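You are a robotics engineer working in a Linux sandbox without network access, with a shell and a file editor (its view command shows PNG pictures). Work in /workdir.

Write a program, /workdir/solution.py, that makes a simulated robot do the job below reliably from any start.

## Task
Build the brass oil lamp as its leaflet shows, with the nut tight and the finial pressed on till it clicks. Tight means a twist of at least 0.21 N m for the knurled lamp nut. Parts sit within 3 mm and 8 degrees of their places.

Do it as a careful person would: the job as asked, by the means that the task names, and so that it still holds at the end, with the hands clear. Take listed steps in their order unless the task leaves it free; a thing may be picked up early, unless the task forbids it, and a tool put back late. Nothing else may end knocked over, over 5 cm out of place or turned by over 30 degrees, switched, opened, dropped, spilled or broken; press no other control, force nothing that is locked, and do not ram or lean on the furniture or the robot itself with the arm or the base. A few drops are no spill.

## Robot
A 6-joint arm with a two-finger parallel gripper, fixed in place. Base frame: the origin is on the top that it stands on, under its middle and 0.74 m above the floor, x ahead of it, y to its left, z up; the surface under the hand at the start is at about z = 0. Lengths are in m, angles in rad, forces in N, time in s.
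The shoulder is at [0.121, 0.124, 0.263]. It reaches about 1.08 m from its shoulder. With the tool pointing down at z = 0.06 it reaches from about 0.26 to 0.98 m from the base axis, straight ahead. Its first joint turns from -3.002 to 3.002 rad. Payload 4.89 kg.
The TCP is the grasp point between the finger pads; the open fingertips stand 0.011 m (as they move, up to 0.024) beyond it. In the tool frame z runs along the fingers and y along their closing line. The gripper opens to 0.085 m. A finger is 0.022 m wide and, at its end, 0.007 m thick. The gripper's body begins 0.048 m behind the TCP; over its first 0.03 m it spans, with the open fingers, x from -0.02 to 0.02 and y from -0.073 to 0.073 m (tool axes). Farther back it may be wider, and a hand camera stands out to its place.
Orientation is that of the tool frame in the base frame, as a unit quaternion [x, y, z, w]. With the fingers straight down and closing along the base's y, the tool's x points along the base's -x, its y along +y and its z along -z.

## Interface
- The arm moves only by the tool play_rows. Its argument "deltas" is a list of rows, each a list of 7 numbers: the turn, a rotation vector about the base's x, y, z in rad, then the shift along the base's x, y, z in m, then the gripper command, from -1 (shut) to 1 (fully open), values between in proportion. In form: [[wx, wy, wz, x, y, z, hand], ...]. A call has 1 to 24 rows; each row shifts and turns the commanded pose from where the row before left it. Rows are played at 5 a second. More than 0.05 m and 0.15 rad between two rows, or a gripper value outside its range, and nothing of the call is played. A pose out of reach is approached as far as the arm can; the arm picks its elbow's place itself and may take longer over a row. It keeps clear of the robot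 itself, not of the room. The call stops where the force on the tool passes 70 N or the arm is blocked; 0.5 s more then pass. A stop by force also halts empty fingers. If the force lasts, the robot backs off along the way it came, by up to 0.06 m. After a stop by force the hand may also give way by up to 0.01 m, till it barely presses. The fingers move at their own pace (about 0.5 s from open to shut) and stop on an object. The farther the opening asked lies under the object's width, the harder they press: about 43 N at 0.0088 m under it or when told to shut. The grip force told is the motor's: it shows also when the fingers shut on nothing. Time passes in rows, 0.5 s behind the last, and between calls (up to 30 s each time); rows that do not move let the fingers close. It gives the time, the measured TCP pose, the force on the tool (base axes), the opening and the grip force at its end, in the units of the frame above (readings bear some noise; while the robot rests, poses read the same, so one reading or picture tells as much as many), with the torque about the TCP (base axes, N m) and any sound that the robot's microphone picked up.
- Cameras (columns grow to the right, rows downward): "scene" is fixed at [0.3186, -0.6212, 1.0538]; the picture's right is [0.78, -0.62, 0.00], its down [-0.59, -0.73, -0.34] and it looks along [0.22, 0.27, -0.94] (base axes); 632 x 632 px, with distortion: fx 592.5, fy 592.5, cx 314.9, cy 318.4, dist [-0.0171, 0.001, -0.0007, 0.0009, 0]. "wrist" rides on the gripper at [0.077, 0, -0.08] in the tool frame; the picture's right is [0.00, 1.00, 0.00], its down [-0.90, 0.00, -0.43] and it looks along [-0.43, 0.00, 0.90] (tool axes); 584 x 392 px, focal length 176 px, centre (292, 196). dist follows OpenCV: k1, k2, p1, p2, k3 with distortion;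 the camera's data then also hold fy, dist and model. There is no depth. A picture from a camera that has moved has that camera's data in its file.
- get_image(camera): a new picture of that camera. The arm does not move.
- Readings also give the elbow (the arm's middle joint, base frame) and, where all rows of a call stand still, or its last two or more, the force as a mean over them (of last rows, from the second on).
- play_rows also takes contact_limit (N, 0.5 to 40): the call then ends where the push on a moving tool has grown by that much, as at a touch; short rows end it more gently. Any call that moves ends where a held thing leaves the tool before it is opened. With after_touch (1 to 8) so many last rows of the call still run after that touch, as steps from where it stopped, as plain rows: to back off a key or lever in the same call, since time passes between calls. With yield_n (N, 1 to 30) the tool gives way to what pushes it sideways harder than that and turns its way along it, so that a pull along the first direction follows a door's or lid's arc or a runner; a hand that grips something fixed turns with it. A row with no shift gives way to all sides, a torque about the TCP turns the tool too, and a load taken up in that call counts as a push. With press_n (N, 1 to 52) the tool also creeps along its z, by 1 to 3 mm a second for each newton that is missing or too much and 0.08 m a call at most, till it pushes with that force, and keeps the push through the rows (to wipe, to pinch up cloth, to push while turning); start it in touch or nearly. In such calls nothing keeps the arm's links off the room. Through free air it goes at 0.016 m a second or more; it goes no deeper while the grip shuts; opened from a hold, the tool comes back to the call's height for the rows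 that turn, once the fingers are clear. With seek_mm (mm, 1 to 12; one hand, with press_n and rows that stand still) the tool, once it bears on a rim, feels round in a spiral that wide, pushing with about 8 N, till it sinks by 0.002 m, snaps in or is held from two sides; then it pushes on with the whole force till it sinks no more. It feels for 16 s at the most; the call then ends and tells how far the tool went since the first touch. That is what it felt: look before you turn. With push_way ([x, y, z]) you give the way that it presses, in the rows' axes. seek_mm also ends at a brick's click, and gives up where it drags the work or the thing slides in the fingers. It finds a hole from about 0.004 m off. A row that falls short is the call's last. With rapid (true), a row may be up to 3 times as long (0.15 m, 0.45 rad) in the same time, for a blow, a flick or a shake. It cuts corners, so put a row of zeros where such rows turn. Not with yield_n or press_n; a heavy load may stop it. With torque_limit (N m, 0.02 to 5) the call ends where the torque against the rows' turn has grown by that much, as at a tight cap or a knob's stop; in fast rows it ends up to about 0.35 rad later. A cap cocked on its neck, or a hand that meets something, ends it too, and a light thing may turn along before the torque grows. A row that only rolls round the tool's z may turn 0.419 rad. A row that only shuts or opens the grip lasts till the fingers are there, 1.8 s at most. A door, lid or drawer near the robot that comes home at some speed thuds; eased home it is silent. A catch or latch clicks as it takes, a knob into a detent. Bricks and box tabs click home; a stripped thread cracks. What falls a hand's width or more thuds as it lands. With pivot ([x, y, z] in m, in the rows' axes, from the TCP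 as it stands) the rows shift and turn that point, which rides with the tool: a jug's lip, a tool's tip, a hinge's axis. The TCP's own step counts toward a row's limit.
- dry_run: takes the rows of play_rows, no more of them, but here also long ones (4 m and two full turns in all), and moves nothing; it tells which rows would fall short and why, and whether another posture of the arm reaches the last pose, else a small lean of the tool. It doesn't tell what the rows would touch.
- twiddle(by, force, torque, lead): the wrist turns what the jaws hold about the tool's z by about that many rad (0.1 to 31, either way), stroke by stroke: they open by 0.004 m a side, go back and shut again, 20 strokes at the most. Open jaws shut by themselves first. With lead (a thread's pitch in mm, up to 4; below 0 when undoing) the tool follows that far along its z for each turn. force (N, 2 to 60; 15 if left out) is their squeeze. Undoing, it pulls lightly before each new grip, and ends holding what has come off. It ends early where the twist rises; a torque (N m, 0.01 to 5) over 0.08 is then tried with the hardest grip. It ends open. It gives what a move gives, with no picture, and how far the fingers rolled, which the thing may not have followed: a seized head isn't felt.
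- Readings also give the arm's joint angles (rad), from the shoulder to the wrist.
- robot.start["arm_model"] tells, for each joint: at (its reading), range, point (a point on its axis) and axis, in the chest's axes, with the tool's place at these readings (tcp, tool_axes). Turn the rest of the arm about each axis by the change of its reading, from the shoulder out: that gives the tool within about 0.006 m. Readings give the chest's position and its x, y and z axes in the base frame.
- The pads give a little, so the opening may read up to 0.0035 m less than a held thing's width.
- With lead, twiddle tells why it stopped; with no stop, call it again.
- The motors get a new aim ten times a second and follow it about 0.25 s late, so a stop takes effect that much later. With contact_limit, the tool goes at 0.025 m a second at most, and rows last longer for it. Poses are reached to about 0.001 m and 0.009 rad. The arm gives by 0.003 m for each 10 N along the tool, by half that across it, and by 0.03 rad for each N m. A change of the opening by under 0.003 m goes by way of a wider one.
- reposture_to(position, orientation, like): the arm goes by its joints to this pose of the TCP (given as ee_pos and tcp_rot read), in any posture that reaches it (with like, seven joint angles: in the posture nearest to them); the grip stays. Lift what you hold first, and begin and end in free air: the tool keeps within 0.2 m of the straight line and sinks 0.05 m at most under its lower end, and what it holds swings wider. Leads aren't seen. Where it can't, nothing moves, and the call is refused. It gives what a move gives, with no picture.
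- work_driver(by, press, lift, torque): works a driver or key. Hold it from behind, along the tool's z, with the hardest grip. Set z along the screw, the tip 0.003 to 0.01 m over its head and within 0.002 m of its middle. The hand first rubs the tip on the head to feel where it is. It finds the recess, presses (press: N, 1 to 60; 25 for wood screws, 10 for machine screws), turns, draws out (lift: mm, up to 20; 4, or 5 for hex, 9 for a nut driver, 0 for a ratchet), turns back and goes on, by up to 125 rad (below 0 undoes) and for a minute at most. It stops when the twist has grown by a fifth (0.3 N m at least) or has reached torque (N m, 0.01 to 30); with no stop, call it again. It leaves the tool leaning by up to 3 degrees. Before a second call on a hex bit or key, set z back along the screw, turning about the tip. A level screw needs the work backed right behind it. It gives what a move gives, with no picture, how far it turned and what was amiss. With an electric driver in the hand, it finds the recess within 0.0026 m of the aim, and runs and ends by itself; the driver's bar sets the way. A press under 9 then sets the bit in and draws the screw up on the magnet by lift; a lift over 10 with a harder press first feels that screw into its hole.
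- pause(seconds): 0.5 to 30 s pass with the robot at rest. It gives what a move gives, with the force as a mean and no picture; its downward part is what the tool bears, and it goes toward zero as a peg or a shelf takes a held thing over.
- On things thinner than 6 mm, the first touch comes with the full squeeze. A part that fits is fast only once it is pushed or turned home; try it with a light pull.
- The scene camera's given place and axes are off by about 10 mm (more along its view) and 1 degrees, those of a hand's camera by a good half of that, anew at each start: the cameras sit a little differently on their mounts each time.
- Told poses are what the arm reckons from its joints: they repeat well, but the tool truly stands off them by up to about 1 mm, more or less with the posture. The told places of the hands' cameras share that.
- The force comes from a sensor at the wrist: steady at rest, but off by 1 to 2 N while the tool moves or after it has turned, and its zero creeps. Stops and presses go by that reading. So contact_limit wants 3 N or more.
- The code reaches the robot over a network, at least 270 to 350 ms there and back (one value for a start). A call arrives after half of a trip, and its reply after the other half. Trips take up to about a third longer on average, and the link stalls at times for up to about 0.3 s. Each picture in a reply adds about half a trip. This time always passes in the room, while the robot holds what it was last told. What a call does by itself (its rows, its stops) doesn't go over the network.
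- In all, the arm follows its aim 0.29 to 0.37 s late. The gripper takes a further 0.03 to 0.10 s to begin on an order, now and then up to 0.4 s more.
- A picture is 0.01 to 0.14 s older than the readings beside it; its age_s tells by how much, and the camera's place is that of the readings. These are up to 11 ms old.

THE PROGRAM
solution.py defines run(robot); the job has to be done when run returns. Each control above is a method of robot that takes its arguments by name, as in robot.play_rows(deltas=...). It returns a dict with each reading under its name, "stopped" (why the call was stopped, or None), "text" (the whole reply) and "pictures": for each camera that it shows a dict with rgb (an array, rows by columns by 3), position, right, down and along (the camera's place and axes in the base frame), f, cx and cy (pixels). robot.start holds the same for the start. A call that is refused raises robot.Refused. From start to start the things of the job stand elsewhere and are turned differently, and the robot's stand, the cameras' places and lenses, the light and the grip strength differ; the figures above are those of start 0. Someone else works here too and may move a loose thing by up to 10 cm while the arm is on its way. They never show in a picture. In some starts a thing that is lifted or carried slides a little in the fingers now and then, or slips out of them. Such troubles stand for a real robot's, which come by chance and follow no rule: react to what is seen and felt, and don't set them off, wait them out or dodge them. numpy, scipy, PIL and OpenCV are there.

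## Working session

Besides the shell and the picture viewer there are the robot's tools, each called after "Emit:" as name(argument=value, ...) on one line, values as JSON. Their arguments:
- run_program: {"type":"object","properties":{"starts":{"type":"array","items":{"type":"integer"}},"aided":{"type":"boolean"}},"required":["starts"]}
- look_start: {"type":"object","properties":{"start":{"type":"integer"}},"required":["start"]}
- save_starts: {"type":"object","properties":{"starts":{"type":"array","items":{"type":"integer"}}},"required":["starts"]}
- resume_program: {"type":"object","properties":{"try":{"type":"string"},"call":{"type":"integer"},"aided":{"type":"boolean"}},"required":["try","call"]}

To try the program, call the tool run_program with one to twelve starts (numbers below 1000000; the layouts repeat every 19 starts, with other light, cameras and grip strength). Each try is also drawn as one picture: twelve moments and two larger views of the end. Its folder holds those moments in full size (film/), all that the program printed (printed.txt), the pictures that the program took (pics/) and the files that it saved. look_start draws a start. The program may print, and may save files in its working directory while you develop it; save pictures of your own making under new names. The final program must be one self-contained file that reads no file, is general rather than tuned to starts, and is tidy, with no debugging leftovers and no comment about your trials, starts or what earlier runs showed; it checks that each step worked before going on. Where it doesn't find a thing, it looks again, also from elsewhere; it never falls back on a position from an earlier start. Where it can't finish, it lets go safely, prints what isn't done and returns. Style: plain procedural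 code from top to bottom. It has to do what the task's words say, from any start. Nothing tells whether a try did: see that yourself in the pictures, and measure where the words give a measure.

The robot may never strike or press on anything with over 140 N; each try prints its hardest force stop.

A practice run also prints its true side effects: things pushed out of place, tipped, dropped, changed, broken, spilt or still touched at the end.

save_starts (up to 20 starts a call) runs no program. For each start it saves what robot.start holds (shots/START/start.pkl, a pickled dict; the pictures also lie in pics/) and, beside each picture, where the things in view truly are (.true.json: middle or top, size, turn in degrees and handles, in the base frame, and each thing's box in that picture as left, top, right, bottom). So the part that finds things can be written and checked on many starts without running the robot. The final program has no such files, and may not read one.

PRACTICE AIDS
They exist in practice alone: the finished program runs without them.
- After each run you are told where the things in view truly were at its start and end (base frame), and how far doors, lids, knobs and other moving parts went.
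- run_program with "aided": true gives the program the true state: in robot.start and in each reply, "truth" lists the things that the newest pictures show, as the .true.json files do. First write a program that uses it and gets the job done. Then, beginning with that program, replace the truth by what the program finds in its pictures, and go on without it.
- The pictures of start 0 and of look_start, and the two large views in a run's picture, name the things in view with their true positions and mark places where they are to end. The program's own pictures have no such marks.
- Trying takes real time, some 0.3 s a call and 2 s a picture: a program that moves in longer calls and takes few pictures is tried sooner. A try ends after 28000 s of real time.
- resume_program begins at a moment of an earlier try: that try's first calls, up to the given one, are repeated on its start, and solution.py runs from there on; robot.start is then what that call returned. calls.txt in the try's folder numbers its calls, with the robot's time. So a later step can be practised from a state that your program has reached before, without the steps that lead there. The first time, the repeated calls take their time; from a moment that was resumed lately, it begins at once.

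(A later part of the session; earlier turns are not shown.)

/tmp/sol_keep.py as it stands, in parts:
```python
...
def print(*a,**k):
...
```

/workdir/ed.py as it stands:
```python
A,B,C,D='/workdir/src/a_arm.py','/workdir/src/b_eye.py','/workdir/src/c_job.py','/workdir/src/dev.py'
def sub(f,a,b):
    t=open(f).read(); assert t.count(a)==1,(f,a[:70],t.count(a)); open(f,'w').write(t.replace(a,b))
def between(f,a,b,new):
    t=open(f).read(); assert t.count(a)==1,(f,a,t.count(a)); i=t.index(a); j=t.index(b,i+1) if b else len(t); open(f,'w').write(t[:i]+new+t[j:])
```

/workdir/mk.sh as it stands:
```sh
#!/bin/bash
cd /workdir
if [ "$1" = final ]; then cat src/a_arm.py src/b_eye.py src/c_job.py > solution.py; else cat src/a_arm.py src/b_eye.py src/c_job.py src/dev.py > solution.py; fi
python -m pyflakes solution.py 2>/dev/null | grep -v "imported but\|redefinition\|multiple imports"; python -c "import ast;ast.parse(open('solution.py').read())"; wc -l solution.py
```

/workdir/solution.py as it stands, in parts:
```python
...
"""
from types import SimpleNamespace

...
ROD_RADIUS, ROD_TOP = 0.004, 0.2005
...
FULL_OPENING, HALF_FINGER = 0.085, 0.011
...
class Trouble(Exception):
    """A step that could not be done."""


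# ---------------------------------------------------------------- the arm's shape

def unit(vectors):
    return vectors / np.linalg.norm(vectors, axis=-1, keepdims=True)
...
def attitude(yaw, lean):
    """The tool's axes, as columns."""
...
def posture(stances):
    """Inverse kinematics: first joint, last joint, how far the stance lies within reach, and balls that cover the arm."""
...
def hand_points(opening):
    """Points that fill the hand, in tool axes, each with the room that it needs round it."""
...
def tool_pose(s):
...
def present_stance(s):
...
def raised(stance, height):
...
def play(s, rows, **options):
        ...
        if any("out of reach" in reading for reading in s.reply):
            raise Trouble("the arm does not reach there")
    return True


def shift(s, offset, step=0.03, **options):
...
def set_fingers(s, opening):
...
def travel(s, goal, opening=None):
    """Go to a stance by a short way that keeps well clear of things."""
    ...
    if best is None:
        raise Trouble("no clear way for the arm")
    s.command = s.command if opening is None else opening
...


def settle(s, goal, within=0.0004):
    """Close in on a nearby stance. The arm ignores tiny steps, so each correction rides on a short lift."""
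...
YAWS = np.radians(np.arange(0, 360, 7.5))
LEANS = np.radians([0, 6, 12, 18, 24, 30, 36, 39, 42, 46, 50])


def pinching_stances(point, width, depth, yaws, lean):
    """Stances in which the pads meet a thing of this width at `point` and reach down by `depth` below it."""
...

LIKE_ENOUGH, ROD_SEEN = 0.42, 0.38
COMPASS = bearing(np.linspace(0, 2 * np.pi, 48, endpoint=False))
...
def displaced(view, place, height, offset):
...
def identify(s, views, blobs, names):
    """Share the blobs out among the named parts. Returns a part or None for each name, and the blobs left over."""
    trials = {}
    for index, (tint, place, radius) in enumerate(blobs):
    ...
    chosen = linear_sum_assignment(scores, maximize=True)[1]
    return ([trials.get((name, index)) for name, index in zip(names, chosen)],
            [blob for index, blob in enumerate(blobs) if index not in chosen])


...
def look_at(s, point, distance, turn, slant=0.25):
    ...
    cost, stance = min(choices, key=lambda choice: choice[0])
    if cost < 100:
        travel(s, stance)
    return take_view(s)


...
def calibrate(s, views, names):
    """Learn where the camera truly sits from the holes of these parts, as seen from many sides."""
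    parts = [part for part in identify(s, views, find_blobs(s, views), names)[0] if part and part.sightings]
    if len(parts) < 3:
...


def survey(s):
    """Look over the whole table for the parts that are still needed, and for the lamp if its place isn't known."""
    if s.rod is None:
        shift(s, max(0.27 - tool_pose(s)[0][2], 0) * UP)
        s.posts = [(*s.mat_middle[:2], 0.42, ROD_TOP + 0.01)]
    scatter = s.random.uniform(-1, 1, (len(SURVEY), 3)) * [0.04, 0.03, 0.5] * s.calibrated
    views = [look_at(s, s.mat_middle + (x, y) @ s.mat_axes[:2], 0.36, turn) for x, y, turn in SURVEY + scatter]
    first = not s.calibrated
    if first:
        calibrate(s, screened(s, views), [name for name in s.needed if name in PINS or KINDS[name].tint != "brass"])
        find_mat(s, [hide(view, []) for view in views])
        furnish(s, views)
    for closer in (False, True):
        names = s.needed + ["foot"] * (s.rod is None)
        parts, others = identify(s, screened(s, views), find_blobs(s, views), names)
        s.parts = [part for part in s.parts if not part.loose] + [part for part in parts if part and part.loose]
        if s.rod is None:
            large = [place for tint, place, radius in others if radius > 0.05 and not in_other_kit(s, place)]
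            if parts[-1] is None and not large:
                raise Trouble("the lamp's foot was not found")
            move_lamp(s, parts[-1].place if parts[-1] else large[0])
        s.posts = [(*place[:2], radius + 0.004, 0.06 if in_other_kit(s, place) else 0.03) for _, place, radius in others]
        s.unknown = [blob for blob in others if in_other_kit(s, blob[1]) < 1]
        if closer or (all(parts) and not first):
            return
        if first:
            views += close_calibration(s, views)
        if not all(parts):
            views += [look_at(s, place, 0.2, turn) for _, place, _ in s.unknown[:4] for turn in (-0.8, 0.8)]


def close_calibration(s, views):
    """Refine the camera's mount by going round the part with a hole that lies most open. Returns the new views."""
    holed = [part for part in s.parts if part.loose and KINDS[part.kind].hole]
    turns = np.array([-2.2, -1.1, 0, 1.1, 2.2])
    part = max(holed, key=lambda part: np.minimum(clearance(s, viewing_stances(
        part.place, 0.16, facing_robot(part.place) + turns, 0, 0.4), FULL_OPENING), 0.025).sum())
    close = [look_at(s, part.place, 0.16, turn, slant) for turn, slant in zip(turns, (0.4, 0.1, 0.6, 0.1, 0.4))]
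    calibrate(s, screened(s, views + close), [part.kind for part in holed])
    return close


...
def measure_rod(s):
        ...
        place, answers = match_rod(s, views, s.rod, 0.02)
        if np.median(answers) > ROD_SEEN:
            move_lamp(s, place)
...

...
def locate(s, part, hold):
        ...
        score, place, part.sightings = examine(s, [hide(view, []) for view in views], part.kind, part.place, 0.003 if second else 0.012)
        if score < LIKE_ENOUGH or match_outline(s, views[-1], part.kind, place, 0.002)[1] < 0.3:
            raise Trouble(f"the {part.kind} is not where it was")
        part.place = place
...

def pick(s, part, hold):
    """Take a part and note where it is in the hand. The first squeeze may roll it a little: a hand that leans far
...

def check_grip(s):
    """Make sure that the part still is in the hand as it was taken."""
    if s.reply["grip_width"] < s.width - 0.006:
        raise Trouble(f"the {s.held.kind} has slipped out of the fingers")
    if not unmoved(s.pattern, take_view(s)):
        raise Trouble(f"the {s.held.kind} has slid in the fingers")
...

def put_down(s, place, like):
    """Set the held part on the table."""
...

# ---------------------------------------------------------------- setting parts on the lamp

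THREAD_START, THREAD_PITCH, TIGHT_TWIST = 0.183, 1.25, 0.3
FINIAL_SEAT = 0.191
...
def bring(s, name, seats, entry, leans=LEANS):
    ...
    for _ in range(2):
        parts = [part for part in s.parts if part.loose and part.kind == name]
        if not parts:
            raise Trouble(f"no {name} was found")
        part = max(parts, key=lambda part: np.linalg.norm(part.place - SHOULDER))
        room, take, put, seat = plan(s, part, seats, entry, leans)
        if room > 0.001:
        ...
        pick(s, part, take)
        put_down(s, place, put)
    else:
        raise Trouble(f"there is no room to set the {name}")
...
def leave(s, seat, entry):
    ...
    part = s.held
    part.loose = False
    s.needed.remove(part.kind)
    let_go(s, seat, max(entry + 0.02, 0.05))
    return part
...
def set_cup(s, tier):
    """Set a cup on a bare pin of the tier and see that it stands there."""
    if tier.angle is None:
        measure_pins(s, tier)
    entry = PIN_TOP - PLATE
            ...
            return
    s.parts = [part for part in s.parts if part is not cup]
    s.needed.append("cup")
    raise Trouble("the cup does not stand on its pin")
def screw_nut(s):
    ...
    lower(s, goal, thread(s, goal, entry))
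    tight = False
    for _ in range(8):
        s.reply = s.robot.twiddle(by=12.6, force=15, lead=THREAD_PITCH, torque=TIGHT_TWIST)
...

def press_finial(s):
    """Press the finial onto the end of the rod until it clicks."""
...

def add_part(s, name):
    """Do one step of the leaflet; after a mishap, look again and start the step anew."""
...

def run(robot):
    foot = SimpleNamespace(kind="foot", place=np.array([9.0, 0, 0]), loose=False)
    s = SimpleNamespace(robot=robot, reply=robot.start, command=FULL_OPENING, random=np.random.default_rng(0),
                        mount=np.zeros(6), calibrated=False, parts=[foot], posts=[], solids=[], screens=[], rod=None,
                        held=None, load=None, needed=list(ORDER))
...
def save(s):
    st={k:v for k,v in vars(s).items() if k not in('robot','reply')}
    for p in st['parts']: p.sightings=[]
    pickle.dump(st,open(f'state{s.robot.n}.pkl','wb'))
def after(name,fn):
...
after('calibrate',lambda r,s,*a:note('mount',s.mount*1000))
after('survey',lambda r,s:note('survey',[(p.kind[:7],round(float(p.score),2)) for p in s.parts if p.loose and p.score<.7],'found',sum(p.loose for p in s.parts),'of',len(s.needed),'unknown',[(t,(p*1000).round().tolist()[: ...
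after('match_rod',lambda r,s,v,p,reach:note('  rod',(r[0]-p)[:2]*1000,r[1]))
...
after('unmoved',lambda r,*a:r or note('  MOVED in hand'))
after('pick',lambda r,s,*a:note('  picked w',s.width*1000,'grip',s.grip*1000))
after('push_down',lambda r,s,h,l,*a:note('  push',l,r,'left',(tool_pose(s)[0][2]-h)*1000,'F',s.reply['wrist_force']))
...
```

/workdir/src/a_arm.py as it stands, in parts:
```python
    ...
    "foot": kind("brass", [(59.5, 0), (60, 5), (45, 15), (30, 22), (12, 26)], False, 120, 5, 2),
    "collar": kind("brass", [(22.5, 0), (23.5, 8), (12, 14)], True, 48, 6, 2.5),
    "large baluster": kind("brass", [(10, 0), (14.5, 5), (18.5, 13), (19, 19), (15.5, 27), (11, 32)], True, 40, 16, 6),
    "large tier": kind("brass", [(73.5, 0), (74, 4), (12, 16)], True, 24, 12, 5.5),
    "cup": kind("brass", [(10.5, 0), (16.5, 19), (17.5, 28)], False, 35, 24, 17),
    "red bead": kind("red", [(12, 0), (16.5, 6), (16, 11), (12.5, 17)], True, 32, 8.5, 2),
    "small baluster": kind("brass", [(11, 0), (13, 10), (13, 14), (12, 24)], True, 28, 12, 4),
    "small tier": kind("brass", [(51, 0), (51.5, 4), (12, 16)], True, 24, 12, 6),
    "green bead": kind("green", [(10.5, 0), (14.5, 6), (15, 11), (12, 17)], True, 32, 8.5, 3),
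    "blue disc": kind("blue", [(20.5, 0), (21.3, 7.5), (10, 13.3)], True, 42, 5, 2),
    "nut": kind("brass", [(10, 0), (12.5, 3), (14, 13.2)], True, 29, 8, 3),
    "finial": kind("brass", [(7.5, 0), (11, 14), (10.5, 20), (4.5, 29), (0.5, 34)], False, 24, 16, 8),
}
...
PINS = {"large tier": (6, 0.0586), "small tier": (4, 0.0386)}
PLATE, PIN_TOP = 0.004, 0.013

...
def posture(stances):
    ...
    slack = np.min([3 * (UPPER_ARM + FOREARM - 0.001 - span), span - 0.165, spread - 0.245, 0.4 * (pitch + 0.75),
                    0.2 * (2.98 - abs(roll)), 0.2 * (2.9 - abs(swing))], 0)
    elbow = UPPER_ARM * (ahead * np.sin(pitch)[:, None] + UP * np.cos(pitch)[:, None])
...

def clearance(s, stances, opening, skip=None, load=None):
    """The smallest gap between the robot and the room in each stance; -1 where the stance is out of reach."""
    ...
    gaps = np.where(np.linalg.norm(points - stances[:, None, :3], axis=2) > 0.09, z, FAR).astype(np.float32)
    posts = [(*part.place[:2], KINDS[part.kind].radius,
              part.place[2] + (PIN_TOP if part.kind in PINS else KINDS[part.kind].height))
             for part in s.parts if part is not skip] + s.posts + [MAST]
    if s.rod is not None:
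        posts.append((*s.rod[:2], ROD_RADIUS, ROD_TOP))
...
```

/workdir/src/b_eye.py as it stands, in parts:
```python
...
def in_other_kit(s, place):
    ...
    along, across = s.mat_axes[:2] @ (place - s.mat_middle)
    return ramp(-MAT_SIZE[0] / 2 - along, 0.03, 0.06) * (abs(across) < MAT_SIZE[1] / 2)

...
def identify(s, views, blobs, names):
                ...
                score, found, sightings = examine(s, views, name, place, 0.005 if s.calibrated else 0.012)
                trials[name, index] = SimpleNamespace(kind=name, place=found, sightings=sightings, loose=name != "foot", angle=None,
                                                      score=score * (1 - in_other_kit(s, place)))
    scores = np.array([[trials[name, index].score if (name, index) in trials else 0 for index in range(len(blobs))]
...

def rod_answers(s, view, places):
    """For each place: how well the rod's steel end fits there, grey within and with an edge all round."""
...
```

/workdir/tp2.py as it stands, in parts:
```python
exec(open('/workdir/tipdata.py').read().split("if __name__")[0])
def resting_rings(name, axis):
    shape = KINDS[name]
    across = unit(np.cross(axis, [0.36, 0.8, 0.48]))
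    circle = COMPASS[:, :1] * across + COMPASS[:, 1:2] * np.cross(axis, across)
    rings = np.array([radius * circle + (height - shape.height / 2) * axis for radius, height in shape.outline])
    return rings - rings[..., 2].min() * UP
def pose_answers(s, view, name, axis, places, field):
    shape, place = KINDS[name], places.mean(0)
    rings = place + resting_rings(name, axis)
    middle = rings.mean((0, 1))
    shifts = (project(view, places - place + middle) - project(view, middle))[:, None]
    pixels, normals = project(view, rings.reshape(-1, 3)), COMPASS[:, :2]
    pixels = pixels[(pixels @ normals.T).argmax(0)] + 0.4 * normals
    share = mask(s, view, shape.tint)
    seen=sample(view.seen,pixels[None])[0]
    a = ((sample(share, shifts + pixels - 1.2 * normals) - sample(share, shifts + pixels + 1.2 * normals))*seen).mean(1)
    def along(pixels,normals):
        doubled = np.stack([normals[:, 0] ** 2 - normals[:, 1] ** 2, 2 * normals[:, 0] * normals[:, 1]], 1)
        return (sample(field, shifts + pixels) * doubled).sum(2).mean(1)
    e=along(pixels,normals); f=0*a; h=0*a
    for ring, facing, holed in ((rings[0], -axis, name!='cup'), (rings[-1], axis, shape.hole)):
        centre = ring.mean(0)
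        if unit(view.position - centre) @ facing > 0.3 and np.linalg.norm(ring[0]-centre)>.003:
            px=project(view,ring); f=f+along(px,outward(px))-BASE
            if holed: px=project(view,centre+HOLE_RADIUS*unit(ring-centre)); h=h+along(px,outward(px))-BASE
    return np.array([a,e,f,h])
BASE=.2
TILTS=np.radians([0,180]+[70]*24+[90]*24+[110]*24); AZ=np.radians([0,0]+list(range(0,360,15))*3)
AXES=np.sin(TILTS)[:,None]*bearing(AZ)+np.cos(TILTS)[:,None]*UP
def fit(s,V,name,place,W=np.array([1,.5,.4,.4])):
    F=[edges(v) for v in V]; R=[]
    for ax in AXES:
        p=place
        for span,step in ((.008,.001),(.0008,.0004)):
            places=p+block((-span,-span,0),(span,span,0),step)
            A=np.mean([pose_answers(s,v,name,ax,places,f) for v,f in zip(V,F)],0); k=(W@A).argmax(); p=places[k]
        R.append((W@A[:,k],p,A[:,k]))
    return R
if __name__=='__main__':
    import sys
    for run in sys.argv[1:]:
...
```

```bash
cd /workdir && python - <<'E'
from ed import *
sub(A,'[(22.5, 0), (23.5, 8), (12, 14)]','[(23.5, 0), (23.5, 7.5), (11.5, 14)]')
sub(A,'[(10.5, 0), (16.5, 19), (17.5, 28)]','[(10, 0), (16.5, 18.5), (17.2, 28)]')
sub(A,'[(12, 0), (16.5, 6), (16, 11), (12.5, 17)]','[(11, 0), (15.5, 5), (16, 11), (12.5, 17)]')
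sub(A,'[(11, 0), (13, 10), (13, 14), (12, 24)]','[(10, 0), (13, 10), (13, 14), (10.5, 24)]')
sub(A,'[(20.5, 0), (21.3, 7.5), (10, 13.3)]','[(21, 0), (21.2, 7.5), (10, 13.3)]')
sub(A,'[(10, 0), (12.5, 3), (14, 13.2)]','[(9, 0), (12.5, 3.5), (13.7, 13.2)]')
sub(A,'[(7.5, 0), (11, 14), (10.5, 20), (4.5, 29), (0.5, 34)]','[(7.5, 0), (11, 14), (10.5, 20.5), (4.2, 30), (0.5, 34)]')
sub(A,'PLATE, PIN_TOP =','REVERSIBLE = ("large baluster", "small baluster", "red bead", "green bead")\nPLATE, PIN_TOP =')
sub(A,'''    posts = [(*part.place[:2], KINDS[part.kind].radius,
              part.place[2] + (PIN_TOP if part.kind in PINS else KINDS[part.kind].height))
             for part in s.parts if part is not skip] + s.posts + [MAST]
''','''    posts = [post(part) for part in s.parts if part is not skip] + s.posts + [MAST]
''')
sub(A,'''def clearance(''','''def post(part):
    """An upright cylinder round a part: x, y, radius and top."""
    shape = KINDS[part.kind]
    if abs(part.axis[2]) < 0.99:
        return *part.place[:2], np.hypot(shape.radius, 0.4 * shape.height), 2 * shape.radius
    return *part.place[:2], shape.radius, part.place[2] + (PIN_TOP if part.kind in PINS else shape.height)


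def clearance(''')
sub(A,'''0.2 * (2.98 - abs(roll)), 0.2 * (2.9 - abs(swing))], 0)''','''0.2 * (2.98 - abs(roll)), 0.2 * (2.9 - abs(swing)), np.hypot(*(stances[:, :2] - SHOULDER[:2]).T) - 0.19], 0)''')
sub(B,'''(abs(across) < MAT_SIZE[1] / 2)''','''(abs(across) < MAT_SIZE[1] / 2 + 0.05)''')
sub(B,'''loose=name != "foot", angle=None,
                                                      score''','''loose=name != "foot", axis=UP,
                                                      blob=blobs[index], score''')
sub(B,'''def rod_answers(''','''def resting_rings(name, axis):
    """The rings of such a part's outline as it rests at the origin with its axis this way."""
    shape = KINDS[name]
    across = unit(np.cross(axis, [0.36, 0.8, 0.48]))
    circle = COMPASS[:, :1] * across + COMPASS[:, 1:2] * np.cross(axis, across)
    rings = np.array([radius * circle + (height - shape.height / 2) * axis for radius, height in shape.outline])
    return rings - rings[..., 2].min() * UP


def pose_answers(s, view, name, axis, places):
    """For each place: how well a part with this axis fits there, by its outline and the rings on the end that shows."""
    shape, place = KINDS[name], places.mean(0)
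    rings = place + resting_rings(name, axis)
    middle = rings.mean((0, 1))
    shifts = (project(view, places - place + middle) - project(view, middle))[:, None]

    def edge_answers(pixels, normals):
        doubled = np.c_[normals[:, 0] ** 2 - normals[:, 1] ** 2, 2 * normals[:, 0] * normals[:, 1]]
        return (sample(view.edges, shifts + pixels) * doubled).sum(2).mean(1)

    pixels, normals = project(view, rings.reshape(-1, 3)), COMPASS[:, :2]
    pixels = pixels[(pixels @ normals.T).argmax(0)] + 0.4 * normals
    inside, outside = (sample(mask(s, view, shape.tint), shifts + pixels + step * normals) for step in (-1.2, 1.2))
    answers = ((inside - outside) * sample(view.seen, pixels[None])).mean(1) + 0.5 * edge_answers(pixels, normals)
    for ring, facing, holed in ((rings[0], -axis, name != "cup"), (rings[-1], axis, shape.hole)):
        centre = ring.mean(0)
        if unit(view.position - centre) @ facing > 0.3 and np.linalg.norm(ring[0] - centre) > HOLE_RADIUS:
            for circle in [ring] + holed * [centre + HOLE_RADIUS * unit(ring - centre)]:
                pixels = project(view, circle)
                answers += 0.4 * (edge_answers(pixels, outward(pixels)) - 0.2)
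    return answers


def match_pose(s, views, name, place):
    """Such a part as it best fits these views near `place`: standing, upside down or on its side."""
    def fit(tilt, turn, places):
        axis = np.sin(tilt) * bearing(turn) + np.cos(tilt) * UP
        answers = np.mean([pose_answers(s, view, name, axis, places) for view in views], 0)
        return SimpleNamespace(kind=name, place=places[answers.argmax()], axis=axis, tilt=tilt, turn=turn, loose=True,
                               score=answers.max())

    for view in views:
        view.edges = edges(view)
    tilts = [] if name in PINS else np.radians([55, 72, 90] + [120] * (name not in REVERSIBLE))
    poses = [(0.0, 0.0)] + [(np.pi, 0.0)] * (name not in REVERSIBLE) + [(tilt, turn) for tilt in tilts for turn in YAWS[::2]]
    rough = [fit(tilt, turn, place + block((-0.009, -0.009, 0), (0.009, 0.009, 0), 0.001)) for tilt, turn in poses]
    nearby = block((-0.0015, -0.0015, -0.0015), (0.0015, 0.0015, 0), 0.0005)
    fine = [fit(part.tilt + tilt, part.turn + turn, part.place + nearby)
            for part in sorted(rough, key=lambda part: -part.score)[:8]
            for tilt, turn, _ in block((-0.09, -0.09, 0), (0.09, 0.09, 0), 0.09) * (abs(part.axis[2]) < 0.99)]
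    part = max(fine, key=lambda part: part.score)
    part.place = part.place * [1, 1, 0]
    return part


def rod_answers(''')
E
cat > tp4.py <<'E'
exec(open('/workdir/tipdata.py').read().rsplit("if __name__",1)[0])
import sys
for run in sys.argv[1:]:
    s,S=tipsets(run)
    for name,place,V,T in S:
        t0=time.time(); V=V[1:]
        b=min([b for b in find_blobs(s,V) if b[0]==KINDS[name].tint],key=lambda b:np.linalg.norm(b[1]-(np.array(T['centre']) if T else place)))
        p=match_pose(s,V,name,b[1]); t=time.time()-t0
        oth=[(round(match_pose(s,V,n,b[1]).score,2),n) for n in KINDS if n!=name and KINDS[n].tint==KINDS[name].tint and KINDS[n].radius<.03]
        print(run[-1],name.ljust(15),T and T['tilt'],np.degrees([p.tilt,p.turn]).round(),round(p.score,2),'other',[(float(a),b) for a,b in sorted(oth)[-1:]],round(t,1))
E
python tp4.py 019_start0 019_start6 019_start7
```

```text
0 cup             70 [72. 40.] 0.94 other [(0.56, 'finial')] 2.7
0 large baluster  84 [ 85. 200.] 1.0 other [(0.81, 'cup')] 1.9
0 collar          90 [ 90. 235.] 0.62 other [(0.39, 'finial')] 2.2
0 finial          None [90. 15.] 0.93 other [(0.65, 'nut')] 2.1
0 red bead        86 [ 95. 215.] 1.15 other [] 1.9
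0 small baluster  85 [ 95. 210.] 0.87 other [(0.73, 'nut')] 2.1
0 blue disc       None [ 90. 330.] 0.6 other [] 2.8
0 nut             None [0. 0.] 1.45 other [(0.75, 'finial')] 2.9
0 green bead      None [ 85. 120.] 1.23 other [] 2.0
0 cup             70 [ 72. 345.] 0.92 other [(0.64, 'small baluster')] 2.1
6 cup             71 [ 72. 285.] 1.12 other [(0.55, 'finial')] 1.9
6 collar          90 [90. 95.] 0.67 other [(0.4, 'finial')] 2.2
6 finial          None [ 95. 110.] 1.06 other [(0.69, 'nut')] 1.9
6 red bead        94 [ 90. 135.] 1.3 other [] 1.9
6 nut             None [ 85. 110.] 0.72 other [(0.48, 'finial')] 2.0
6 green bead      None [ 85. 260.] 1.47 other [] 2.2
6 cup             0 [0. 0.] 0.77 other [(0.43, 'small baluster')] 2.2
7 cup             71 [ 72. 335.] 0.93 other [(0.56, 'large baluster')] 2.5
7 collar          180 [180.   0.] 1.52 other [(0.67, 'cup')] 2.0
7 finial          None [90. 25.] 0.9 other [(0.62, 'nut')] 1.7
7 blue disc       None [180.   0.] 1.74 other [] 2.6
7 nut             None [180.   0.] 1.32 other [(0.56, 'finial')] 2.5
7 green bead      None [0. 0.] 1.38 other [] 1.9
7 cup             70 [67. 45.] 1.07 other [(0.58, 'small baluster')] 1.9
```

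```bash
cd /workdir && python - <<'E'
from ed import *
between(C,'def survey(s):','def close_calibration','''def survey(s):
    """Look over the whole table for the parts that are still needed, and for the lamp if its place isn't known.
    What is not plainly the same as before gets a closer look."""
    if s.rod is None:
        shift(s, max(0.27 - tool_pose(s)[0][2], 0) * UP)
        s.posts = [(*s.mat_middle[:2], 0.42, ROD_TOP + 0.01)]
    scatter = s.random.uniform(-1, 1, (len(SURVEY), 3)) * [0.04, 0.03, 0.5] * s.calibrated
    views = [look_at(s, s.mat_middle + (x, y) @ s.mat_axes[:2], 0.36, turn) for x, y, turn in SURVEY + scatter]
    if not s.calibrated:
        calibrate(s, screened(s, views), [name for name in s.needed if name in PINS or KINDS[name].tint != "brass"])
        find_mat(s, [hide(view, []) for view in views])
        furnish(s, views)
    others = sort_out(s, views, None if s.untouched else s.parts)
    if s.untouched:
        others = sort_out(s, views + close_calibration(s, views), None)
        s.untouched = False
    for tint, place, radius in sorted(others, key=lambda blob: in_other_kit(s, blob[1]) - blob[2])[:6]:
        if in_other_kit(s, place) < 1 and any(KINDS[name].tint == tint for name in missing(s)):
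            inspect(s, tint, place, radius)


def missing(s):
    return list(Counter(s.needed) - Counter(part.kind for part in s.parts if part.loose))


def sort_out(s, views, known):
    """Keep the parts that stand in these views where they were known to, or else those that are unmistakable.
    Returns the other blobs."""
    blobs = find_blobs(s, screened(s, views))
    parts = identify(s, views, blobs, s.needed + ["foot"] * (s.rod is None))
    if s.rod is None:
        feet = [part.blob for part in parts if not part.loose] or [
            blob for blob in blobs if blob[2] > 0.035 and not in_other_kit(s, blob[1])
            and not any(blob is part.blob for part in parts)]
        if not feet:
            raise Trouble("the lamp's foot was not found")
        move_lamp(s, feet[0][1])
    parts = [part for part in parts if part.loose and (part.score > UNMISTAKABLE if known is None else any(
        old.kind == part.kind and old.axis[2] > 0.99 and np.linalg.norm(old.place - part.place) < 0.005 for old in known))]
    s.parts = [part for part in s.parts if not part.loose] + parts
    others = [blob for blob in blobs if np.linalg.norm(blob[1] - s.rod) > KINDS["foot"].radius
              and not any(blob is part.blob for part in parts)]
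    s.posts = [(*place[:2], radius + 0.004, 0.06) for _, place, radius in others]
    return others


def inspect(s, tint, place, radius):
    """Look at a thing from close by and from all round, and note it down if it is one of the lamp's parts."""
    if any(np.linalg.norm(part.place - place) < post(part)[2] for part in s.parts):
        return
    views = screened(s, [look_at(s, place + 0.012 * UP, 0.13 + radius, turn, slant)
                         for turn, slant in ((0, 0.1), (-2.3, 0.8), (-0.8, 0.8), (0.8, 0.8), (2.3, 0.8))])
    near = [blob[1] for blob in find_blobs(s, views) if blob[0] == tint and np.linalg.norm(blob[1] - place) < 0.012]
    fits = [match_pose(s, views, name, near[0] if near else place) for name in set(s.needed)
            if KINDS[name].tint == tint and (name in PINS) == (radius > 0.032)]
    part = max(fits, key=lambda part: part.score, default=None)
    if part and part.score > POSE_SEEN:
        s.parts.append(part)
        s.posts = [thing for thing in s.posts if np.linalg.norm(part.place[:2] - thing[:2]) > post(part)[2]]


''')
sub(C,'identify(s, views, find_blobs(s, views), names)[0] if part and part.sightings]','identify(s, views, find_blobs(s, views), names) if part.sightings]')
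between(B,'''    """Share the blobs out among''','    trials = {}','''    """Share the blobs out among the named parts, taken as standing upright. Returns the parts that found one."""
''')
between(B,'''    return ([trials.get((name, index))''','def resting_rings','''    return [trials[pair] for pair in zip(names, chosen) if pair in trials]


''')
sub(B,'LIKE_ENOUGH, ROD_SEEN = 0.42, 0.38','LIKE_ENOUGH, UNMISTAKABLE, POSE_SEEN, ROD_SEEN = 0.42, 0.6, 0.45, 0.38')
sub(A,'from types import','from collections import Counter\nfrom types import')
sub(A,'from collections','import re\nfrom collections')
sub(C,'''    if cost < 100:
        travel(s, stance)
''','''    if cost < 100:
        with suppress(NoWay):
            travel(s, stance)
''')
sub(A,'from types import','from contextlib import suppress\nfrom types import')
sub(A,'''    """A step that could not be done."""
''','''    """A step that could not be done."""


class NoWay(Trouble):
    """A place that the arm can't get to."""
''')
sub(A,'raise Trouble("no clear way','raise NoWay("no clear way')
sub(A,'raise Trouble("the arm does not reach','raise NoWay("the arm does not reach')
sub(C,'''        if np.median(answers) > ROD_SEEN:''','''        if np.median(answers) > ROD_SEEN and answers[-1] > 0.6 * ROD_SEEN:''')
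sub(C,'''        if score < LIKE_ENOUGH or match_outline(s, views[-1], part.kind, place, 0.002)[1] < 0.3:
            raise''','''        if (score < LIKE_ENOUGH or (shape.hole and not part.sightings)
                or match_outline(s, views[-1], part.kind, place, 0.002)[1] < 0.3):
            raise''')
between(C,'def pick(s, part, hold):','def check_grip','''def squeeze(s, part):
    width = KINDS[part.kind].width
    set_fingers(s, width + 0.003)
    set_fingers(s, 0)
    if abs(s.reply["grip_width"] - width + 0.001) > 0.0055:
        raise Trouble(f"the fingers did not close on the {part.kind}")


def reach_down(s, part, hold):
    if not shift(s, hold[:3] - tool_pose(s)[0], contact_limit=6):
        raise Trouble(f"the fingers met something at the {part.kind}")


def lift(s, part, hold, view):
    """Note where the part is in the hand and how it looks there, and lift it."""
    position, axes = tool_pose(s)
    rings = resting_rings(part.kind, part.axis)
    face = np.vstack([rings[0].mean(0) + share * (rings[0] - rings[0].mean(0))
                      for share in np.arange(0, 1, 0.006 / KINDS[part.kind].radius)])
    s.held, s.taken_at, s.width = part, hold, s.reply["grip_width"]
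    s.grip = axes.T @ (part.place - position) * [1, 0, 1]
    s.load = s.grip + np.vstack([rings[:, ::2].reshape(-1, 3), face]) @ axes
    middle = rings.mean((0, 1))
    outline = part.place + middle + (rings.reshape(-1, 3) - middle) * (1 + 0.002 / KINDS[part.kind].radius)
    s.pattern = edges(view) * (1 - hide(view, [outline]).seen[..., None])
    shift(s, 0.08 * UP)
    feel_grip(s)


def pick(s, part, hold):
    """Take an upright part. The first squeeze may roll it a little: a hand that leans far can't see by how much, so
    it lets go, measures again and takes the part anew."""
    leaning = hold[4] > np.radians(20)
    for last in (False, True):
        hold = locate(s, part, hold)
        reach_down(s, part, hold)
        before = None if leaning else offset_in_view(s, take_view(s), part.kind, part.place)
        squeeze(s, part)
        if last or not leaning:
            view = take_view(s)
            after = offset_in_view(s, view, part.kind, part.place)
            if before is not None and after is not None and np.linalg.norm(after - before) < 5:
                part.place = displaced(view, part.place, mark_height(part.kind), after - before)
                break
            if last:
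                break
        set_fingers(s, KINDS[part.kind].width + 0.016)
        shift(s, 0.06 * UP)
    lift(s, part, hold, view)


def feel_grip(s):
    if s.reply["grip_width"] < s.width - 0.006:
        raise Trouble(f"the {s.held.kind} has slipped out of the fingers")


''')
sub(C,'''    if s.reply["grip_width"] < s.width - 0.006:
        raise Trouble(f"the {s.held.kind} has slipped out of the fingers")
    if not unmoved''','''    feel_grip(s)
    if not unmoved''')
sub(C,'''    if s.reply["grip_width"] < s.width - 0.006:
        raise Trouble(f"the {s.held.kind} has slipped out of the fingers")
    return resisted''','''    feel_grip(s)
    return resisted''')
between(C,'def put_down(','# ---------------------------------------------------------------- setting parts','''def put_down(s, place, goal):
    """Set the held part on the table."""
    travel(s, raised(goal, 0.06))
    shift(s, -0.063 * UP, step=0.005, contact_limit=4)
    let_go(s, place, 0.08)


def forget(s, part):
    """Strike a part off the list of those whose place is known, but keep clear of where it was."""
    s.posts.append(post(part))
    s.parts = [other for other in s.parts if other is not part]


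def back_off(s):
    """After a mishap: draw the hand up and away, and put what it still holds back where it came from."""
    holding = s.held is not None and s.reply["grip_width"] > 0.012
    if not holding:
        s.held = s.load = None
        set_fingers(s, min(s.reply["grip_width"] + 0.012, FULL_OPENING))
    position = tool_pose(s)[0]
    at_lamp = s.rod is not None and np.linalg.norm((position - s.rod)[:2]) < 0.1
    with suppress(NoWay):
        shift(s, max((ROD_TOP + 0.07 if at_lamp else 0.12) - position[2], 0) * UP, contact_limit=10)
    if holding:
        put_down(s, s.held.place, stance_for(s, s.held.place, s.taken_at))
    return holding


def setting_stances(part, take, place, lean):
    """Stances, one for each yaw, that set a part taken in this stance onto the table at `place` with this lean."""
    rings = resting_rings(part.kind, part.axis)
    in_hand = (part.place + rings.reshape(-1, 3) - take[:3]) @ attitude(take[3], take[4])
    axes = attitude(YAWS, np.full(len(YAWS), lean))
    lowest = min((in_hand @ axes[0, 2]).min(), (hand_points(KINDS[part.kind].width)[0] @ axes[0, 2]).min() - 0.005)
    return np.c_[(place - axes @ in_hand.mean(0))[:, :2], np.full(len(YAWS), -lowest), YAWS, np.full(len(YAWS), lean)]


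def room_at(s, stances, opening, part):
    return np.minimum(clearance(s, stances, opening, part), clearance(s, raised(stances, 0.06), opening, part))


def stand_up(s, part):
    """Take a fallen part, swing the hand about the fingers' closing line till the part is upright, or as far as that
    goes, and set it down in the open. Where there is no room for the swing, it is only carried there."""
    shape, ways = KINDS[part.kind], []
    if part.kind in PINS:
        raise Trouble(f"the {part.kind} lies upside down")
    waist = part.place + resting_rings(part.kind, part.axis)[0].mean(0) + shape.waist * part.axis
    waist[2] = max(waist[2], 0.007)
    places = open_places(s, part)
    for sense, lean in product((1, -1), np.arange(*SWING, 0.1)):
        yaws = YAWS if part.axis[2] < -0.99 else np.array([part.turn + np.pi * (sense < 0)])
        takes = pinching_stances(waist, shape.width, min(waist[2] - 0.003, 0.012), yaws, lean)
        rooms = room_at(s, takes, shape.width + 0.014, part)
        if rooms.max() > 0.001:
            ways += [(rooms.max(), takes[rooms.argmax()], lean - sense * swing, swing) for swing in (min(part.tilt, 1.85), 0)
                     if SWING[0] <= lean - sense * swing <= SWING[1]]
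    for _, take, lean, _ in sorted(ways, key=lambda way: abs(way[1][4] + way[2]) - way[3] - 300 * min(way[0], 0.005)):
        for place in places:
            puts = setting_stances(part, take, place, lean)
            rooms = np.minimum(room_at(s, puts, shape.width + 0.008, part), 0.004) + s.random.uniform(0, 0.0005, len(puts))
            rooms -= 0.0002 * abs(posture(puts)[1])
            if rooms.max() > 0.002:
                travel(s, raised(take, 0.06), shape.width + 0.014)
                settle(s, raised(take, 0.04), 0.001)
                reach_down(s, part, take)
                squeeze(s, part)
                lift(s, part, take, take_view(s))
                put_down(s, place, puts[rooms.argmax()])
                return
    raise Trouble(f"there is no room to take the fallen {part.kind}")


def choose_part(s, name):
    """The upright part of this kind that stands farthest away; failing that, a fallen one is stood up."""
    for _ in range(5):
        parts = [part for part in s.parts if part.loose and part.kind == name]
        if not parts:
            raise Trouble(f"no {name} was found")
        s.chosen = max(parts, key=lambda part: 10 * (part.axis[2] > 0.99) + np.linalg.norm(part.place - SHOULDER))
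        if s.chosen.axis[2] > 0.99:
            return s.chosen
        stand_up(s, s.chosen)
        forget(s, s.chosen)
        survey(s)
    raise Trouble(f"the {name} does not stay upright")


''')
sub(A,'from types import','from itertools import product\nfrom types import')
sub(A,'LEANS = np.radians([0, 6, 12, 18, 24, 30, 36, 39, 42, 46, 50])','LEANS = np.radians([0, 6, 12, 18, 24, 30, 36, 39, 42, 46, 50])\nSWING = (-1.1, 0.81)')
sub(C,'''        parts = [part for part in s.parts if part.loose and part.kind == name]
        if not parts:
            raise Trouble(f"no {name} was found")
        part = max(parts, key=lambda part: np.linalg.norm(part.place - SHOULDER))
        room, take''','''        part = choose_part(s, name)
        room, take''')
sub(C,'''        put_down(s, place, put)
''','''        put_down(s, place, stance_for(s, place, put))
''')
sub(C,'''    if tier.angle is None:
''','''    if not hasattr(tier, "angle"):
''')
sub(C,'''    s.parts = [part for part in s.parts if part is not cup]
''','''    forget(s, cup)
''')
between(C,'''    tight = False
''','def press_finial','''    twist = 0
    for _ in range(6):
        s.reply = s.robot.twiddle(by=12.6, force=15, lead=THREAD_PITCH, torque=FULL_TWIST)
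        s.command, why = s.reply["grip_width"], s.reply["stopped"] or ""
        slipping = re.search(r"about ([\\d.]+) N m", why)
        twist = FULL_TWIST if "torque asked for" in why else max(twist, float(slipping[1]) if slipping else 0)
        if twist > 0.9 * FULL_TWIST:
            break
    sunk = goal[2] - tool_pose(s)[0][2]
    leave(s, seat - sunk * UP, entry)
    if twist < TIGHT_TWIST or sunk < 0.004:
        raise Trouble("the nut did not run down and tighten")


''')
sub(C,'THREAD_START, THREAD_PITCH, TIGHT_TWIST = 0.183, 1.25, 0.3','THREAD_START, THREAD_PITCH = 0.183, 1.25\nTIGHT_TWIST, FULL_TWIST = 0.22, 0.3')
between(C,'def add_part(','def run(robot)','''def recover(s, tier, mishap):
    """Clear the hand, and look again at whatever the mishap may have changed."""
    put_back = back_off(s)
    if not put_back:
        if s.chosen is not None:
            forget(s, s.chosen)
        survey(s)
    if put_back and "slid" in mishap:
        return
    measure_pins(s, tier) if tier else measure_rod(s)


def add_part(s, name):
    """Do one step of the leaflet; after a mishap, look again and start the step anew."""
    count, mishap, s.roll = len(s.needed), None, 0
    tier = [part for part in s.parts if part.kind in PINS and not part.loose][-1] if name == "cup" else None
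    for _ in range(12):
        try:
            if mishap:
                recover(s, tier, mishap)
            s.chosen = None
            if name == "cup":
                set_cup(s, tier)
            elif name == "nut":
                screw_nut(s)
            elif name == "finial":
                press_finial(s)
            else:
                stack(s, name)
            return
        except Trouble as trouble:
            mishap, s.roll = str(trouble), s.random.uniform(-2, 2)
            print(f"{name}: {mishap}")
            if len(s.needed) < count:
                break
    raise Trouble(mishap)


''')
sub(C,'''    part.loose = False
    s.needed.remove''','''    part.loose = False
    s.parts = [other for other in s.parts if other is not part] + [part]
    s.needed.remove''')
sub(C,'''place=np.array([9.0, 0, 0]), loose=False)''','''place=np.array([9.0, 0, 0]), axis=UP, loose=False)''')
sub(C,'''mount=np.zeros(6), calibrated=False, parts''','''mount=np.zeros(6), calibrated=False, untouched=True, parts''')
sub(D,"""'unknown',[(t,(p*1000).round().tolist()[:2],round(float(r)*1000)) for t,p,r in s.unknown]))""","""'missing',missing(s)))
after('match_pose',lambda p,*a:p.score>.55 and note('  pose',p.kind,p.place[:2]*1000,np.degrees([p.tilt,p.turn]),p.score))
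after('inspect',lambda r,s,t,p,rad:note('inspected',t,p[:2]*1000,rad*1000))
after('stand_up',lambda r,s,p:note('stood up',p.kind,p.place[:2]*1000,np.degrees(s.taken_at[3:]),np.degrees(present_stance(s)[3:])))""")
sub(D,"after('pick',lambda r,s,*a:","after('lift',lambda r,s,*a:")
sub(D,"    for p in st['parts']: p.sightings=[]\n","    for p in st['parts']+[st.get('chosen') or st['parts'][0]]: p.sightings=[]\n")
E
./mk.sh; grep -n "foot.*9.0" -A4 solution.py
```

```text
1475 solution.py
1387:    foot = SimpleNamespace(kind="foot", place=np.array([9.0, 0, 0]), axis=UP, loose=False)
1388-    s = SimpleNamespace(robot=robot, reply=robot.start, command=FULL_OPENING, random=np.random.default_rng(0),
1389-                        mount=np.zeros(6), calibrated=False, untouched=True, parts=[foot], posts=[], solids=[], screens=[], rod=None,
1390-                        held=None, load=None, needed=list(ORDER))
1391-    done = 0
```

```bash
cd /workdir && ls && wc -l src/*.py solution.py
```

```text
calscene.py
ed.py
exp1.py
exp10.py
exp2.py
exp20.py
exp3.py
exp4.py
exp5.py
exp6.py
exp7.py
exp8.py
exp9.py
geo.py
head.py
kin.py
lg.py
lib0.py
mk.sh
mock.py
pics
probe.py
rl.py
runs
sh.py
shots
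show.py
solution.py
src
start0
tg.py
tipdata.py
tl.py
tp.py
tp2.py
tp3.py
tp4.py
ts.py
tv.py
tv1.py
tv2.py
tv3.py
v
vt2.py
vtest.py
   333 src/a_arm.py
   438 src/b_eye.py
   635 src/c_job.py
    69 src/dev.py
  1475 solution.py
  2950 total
```

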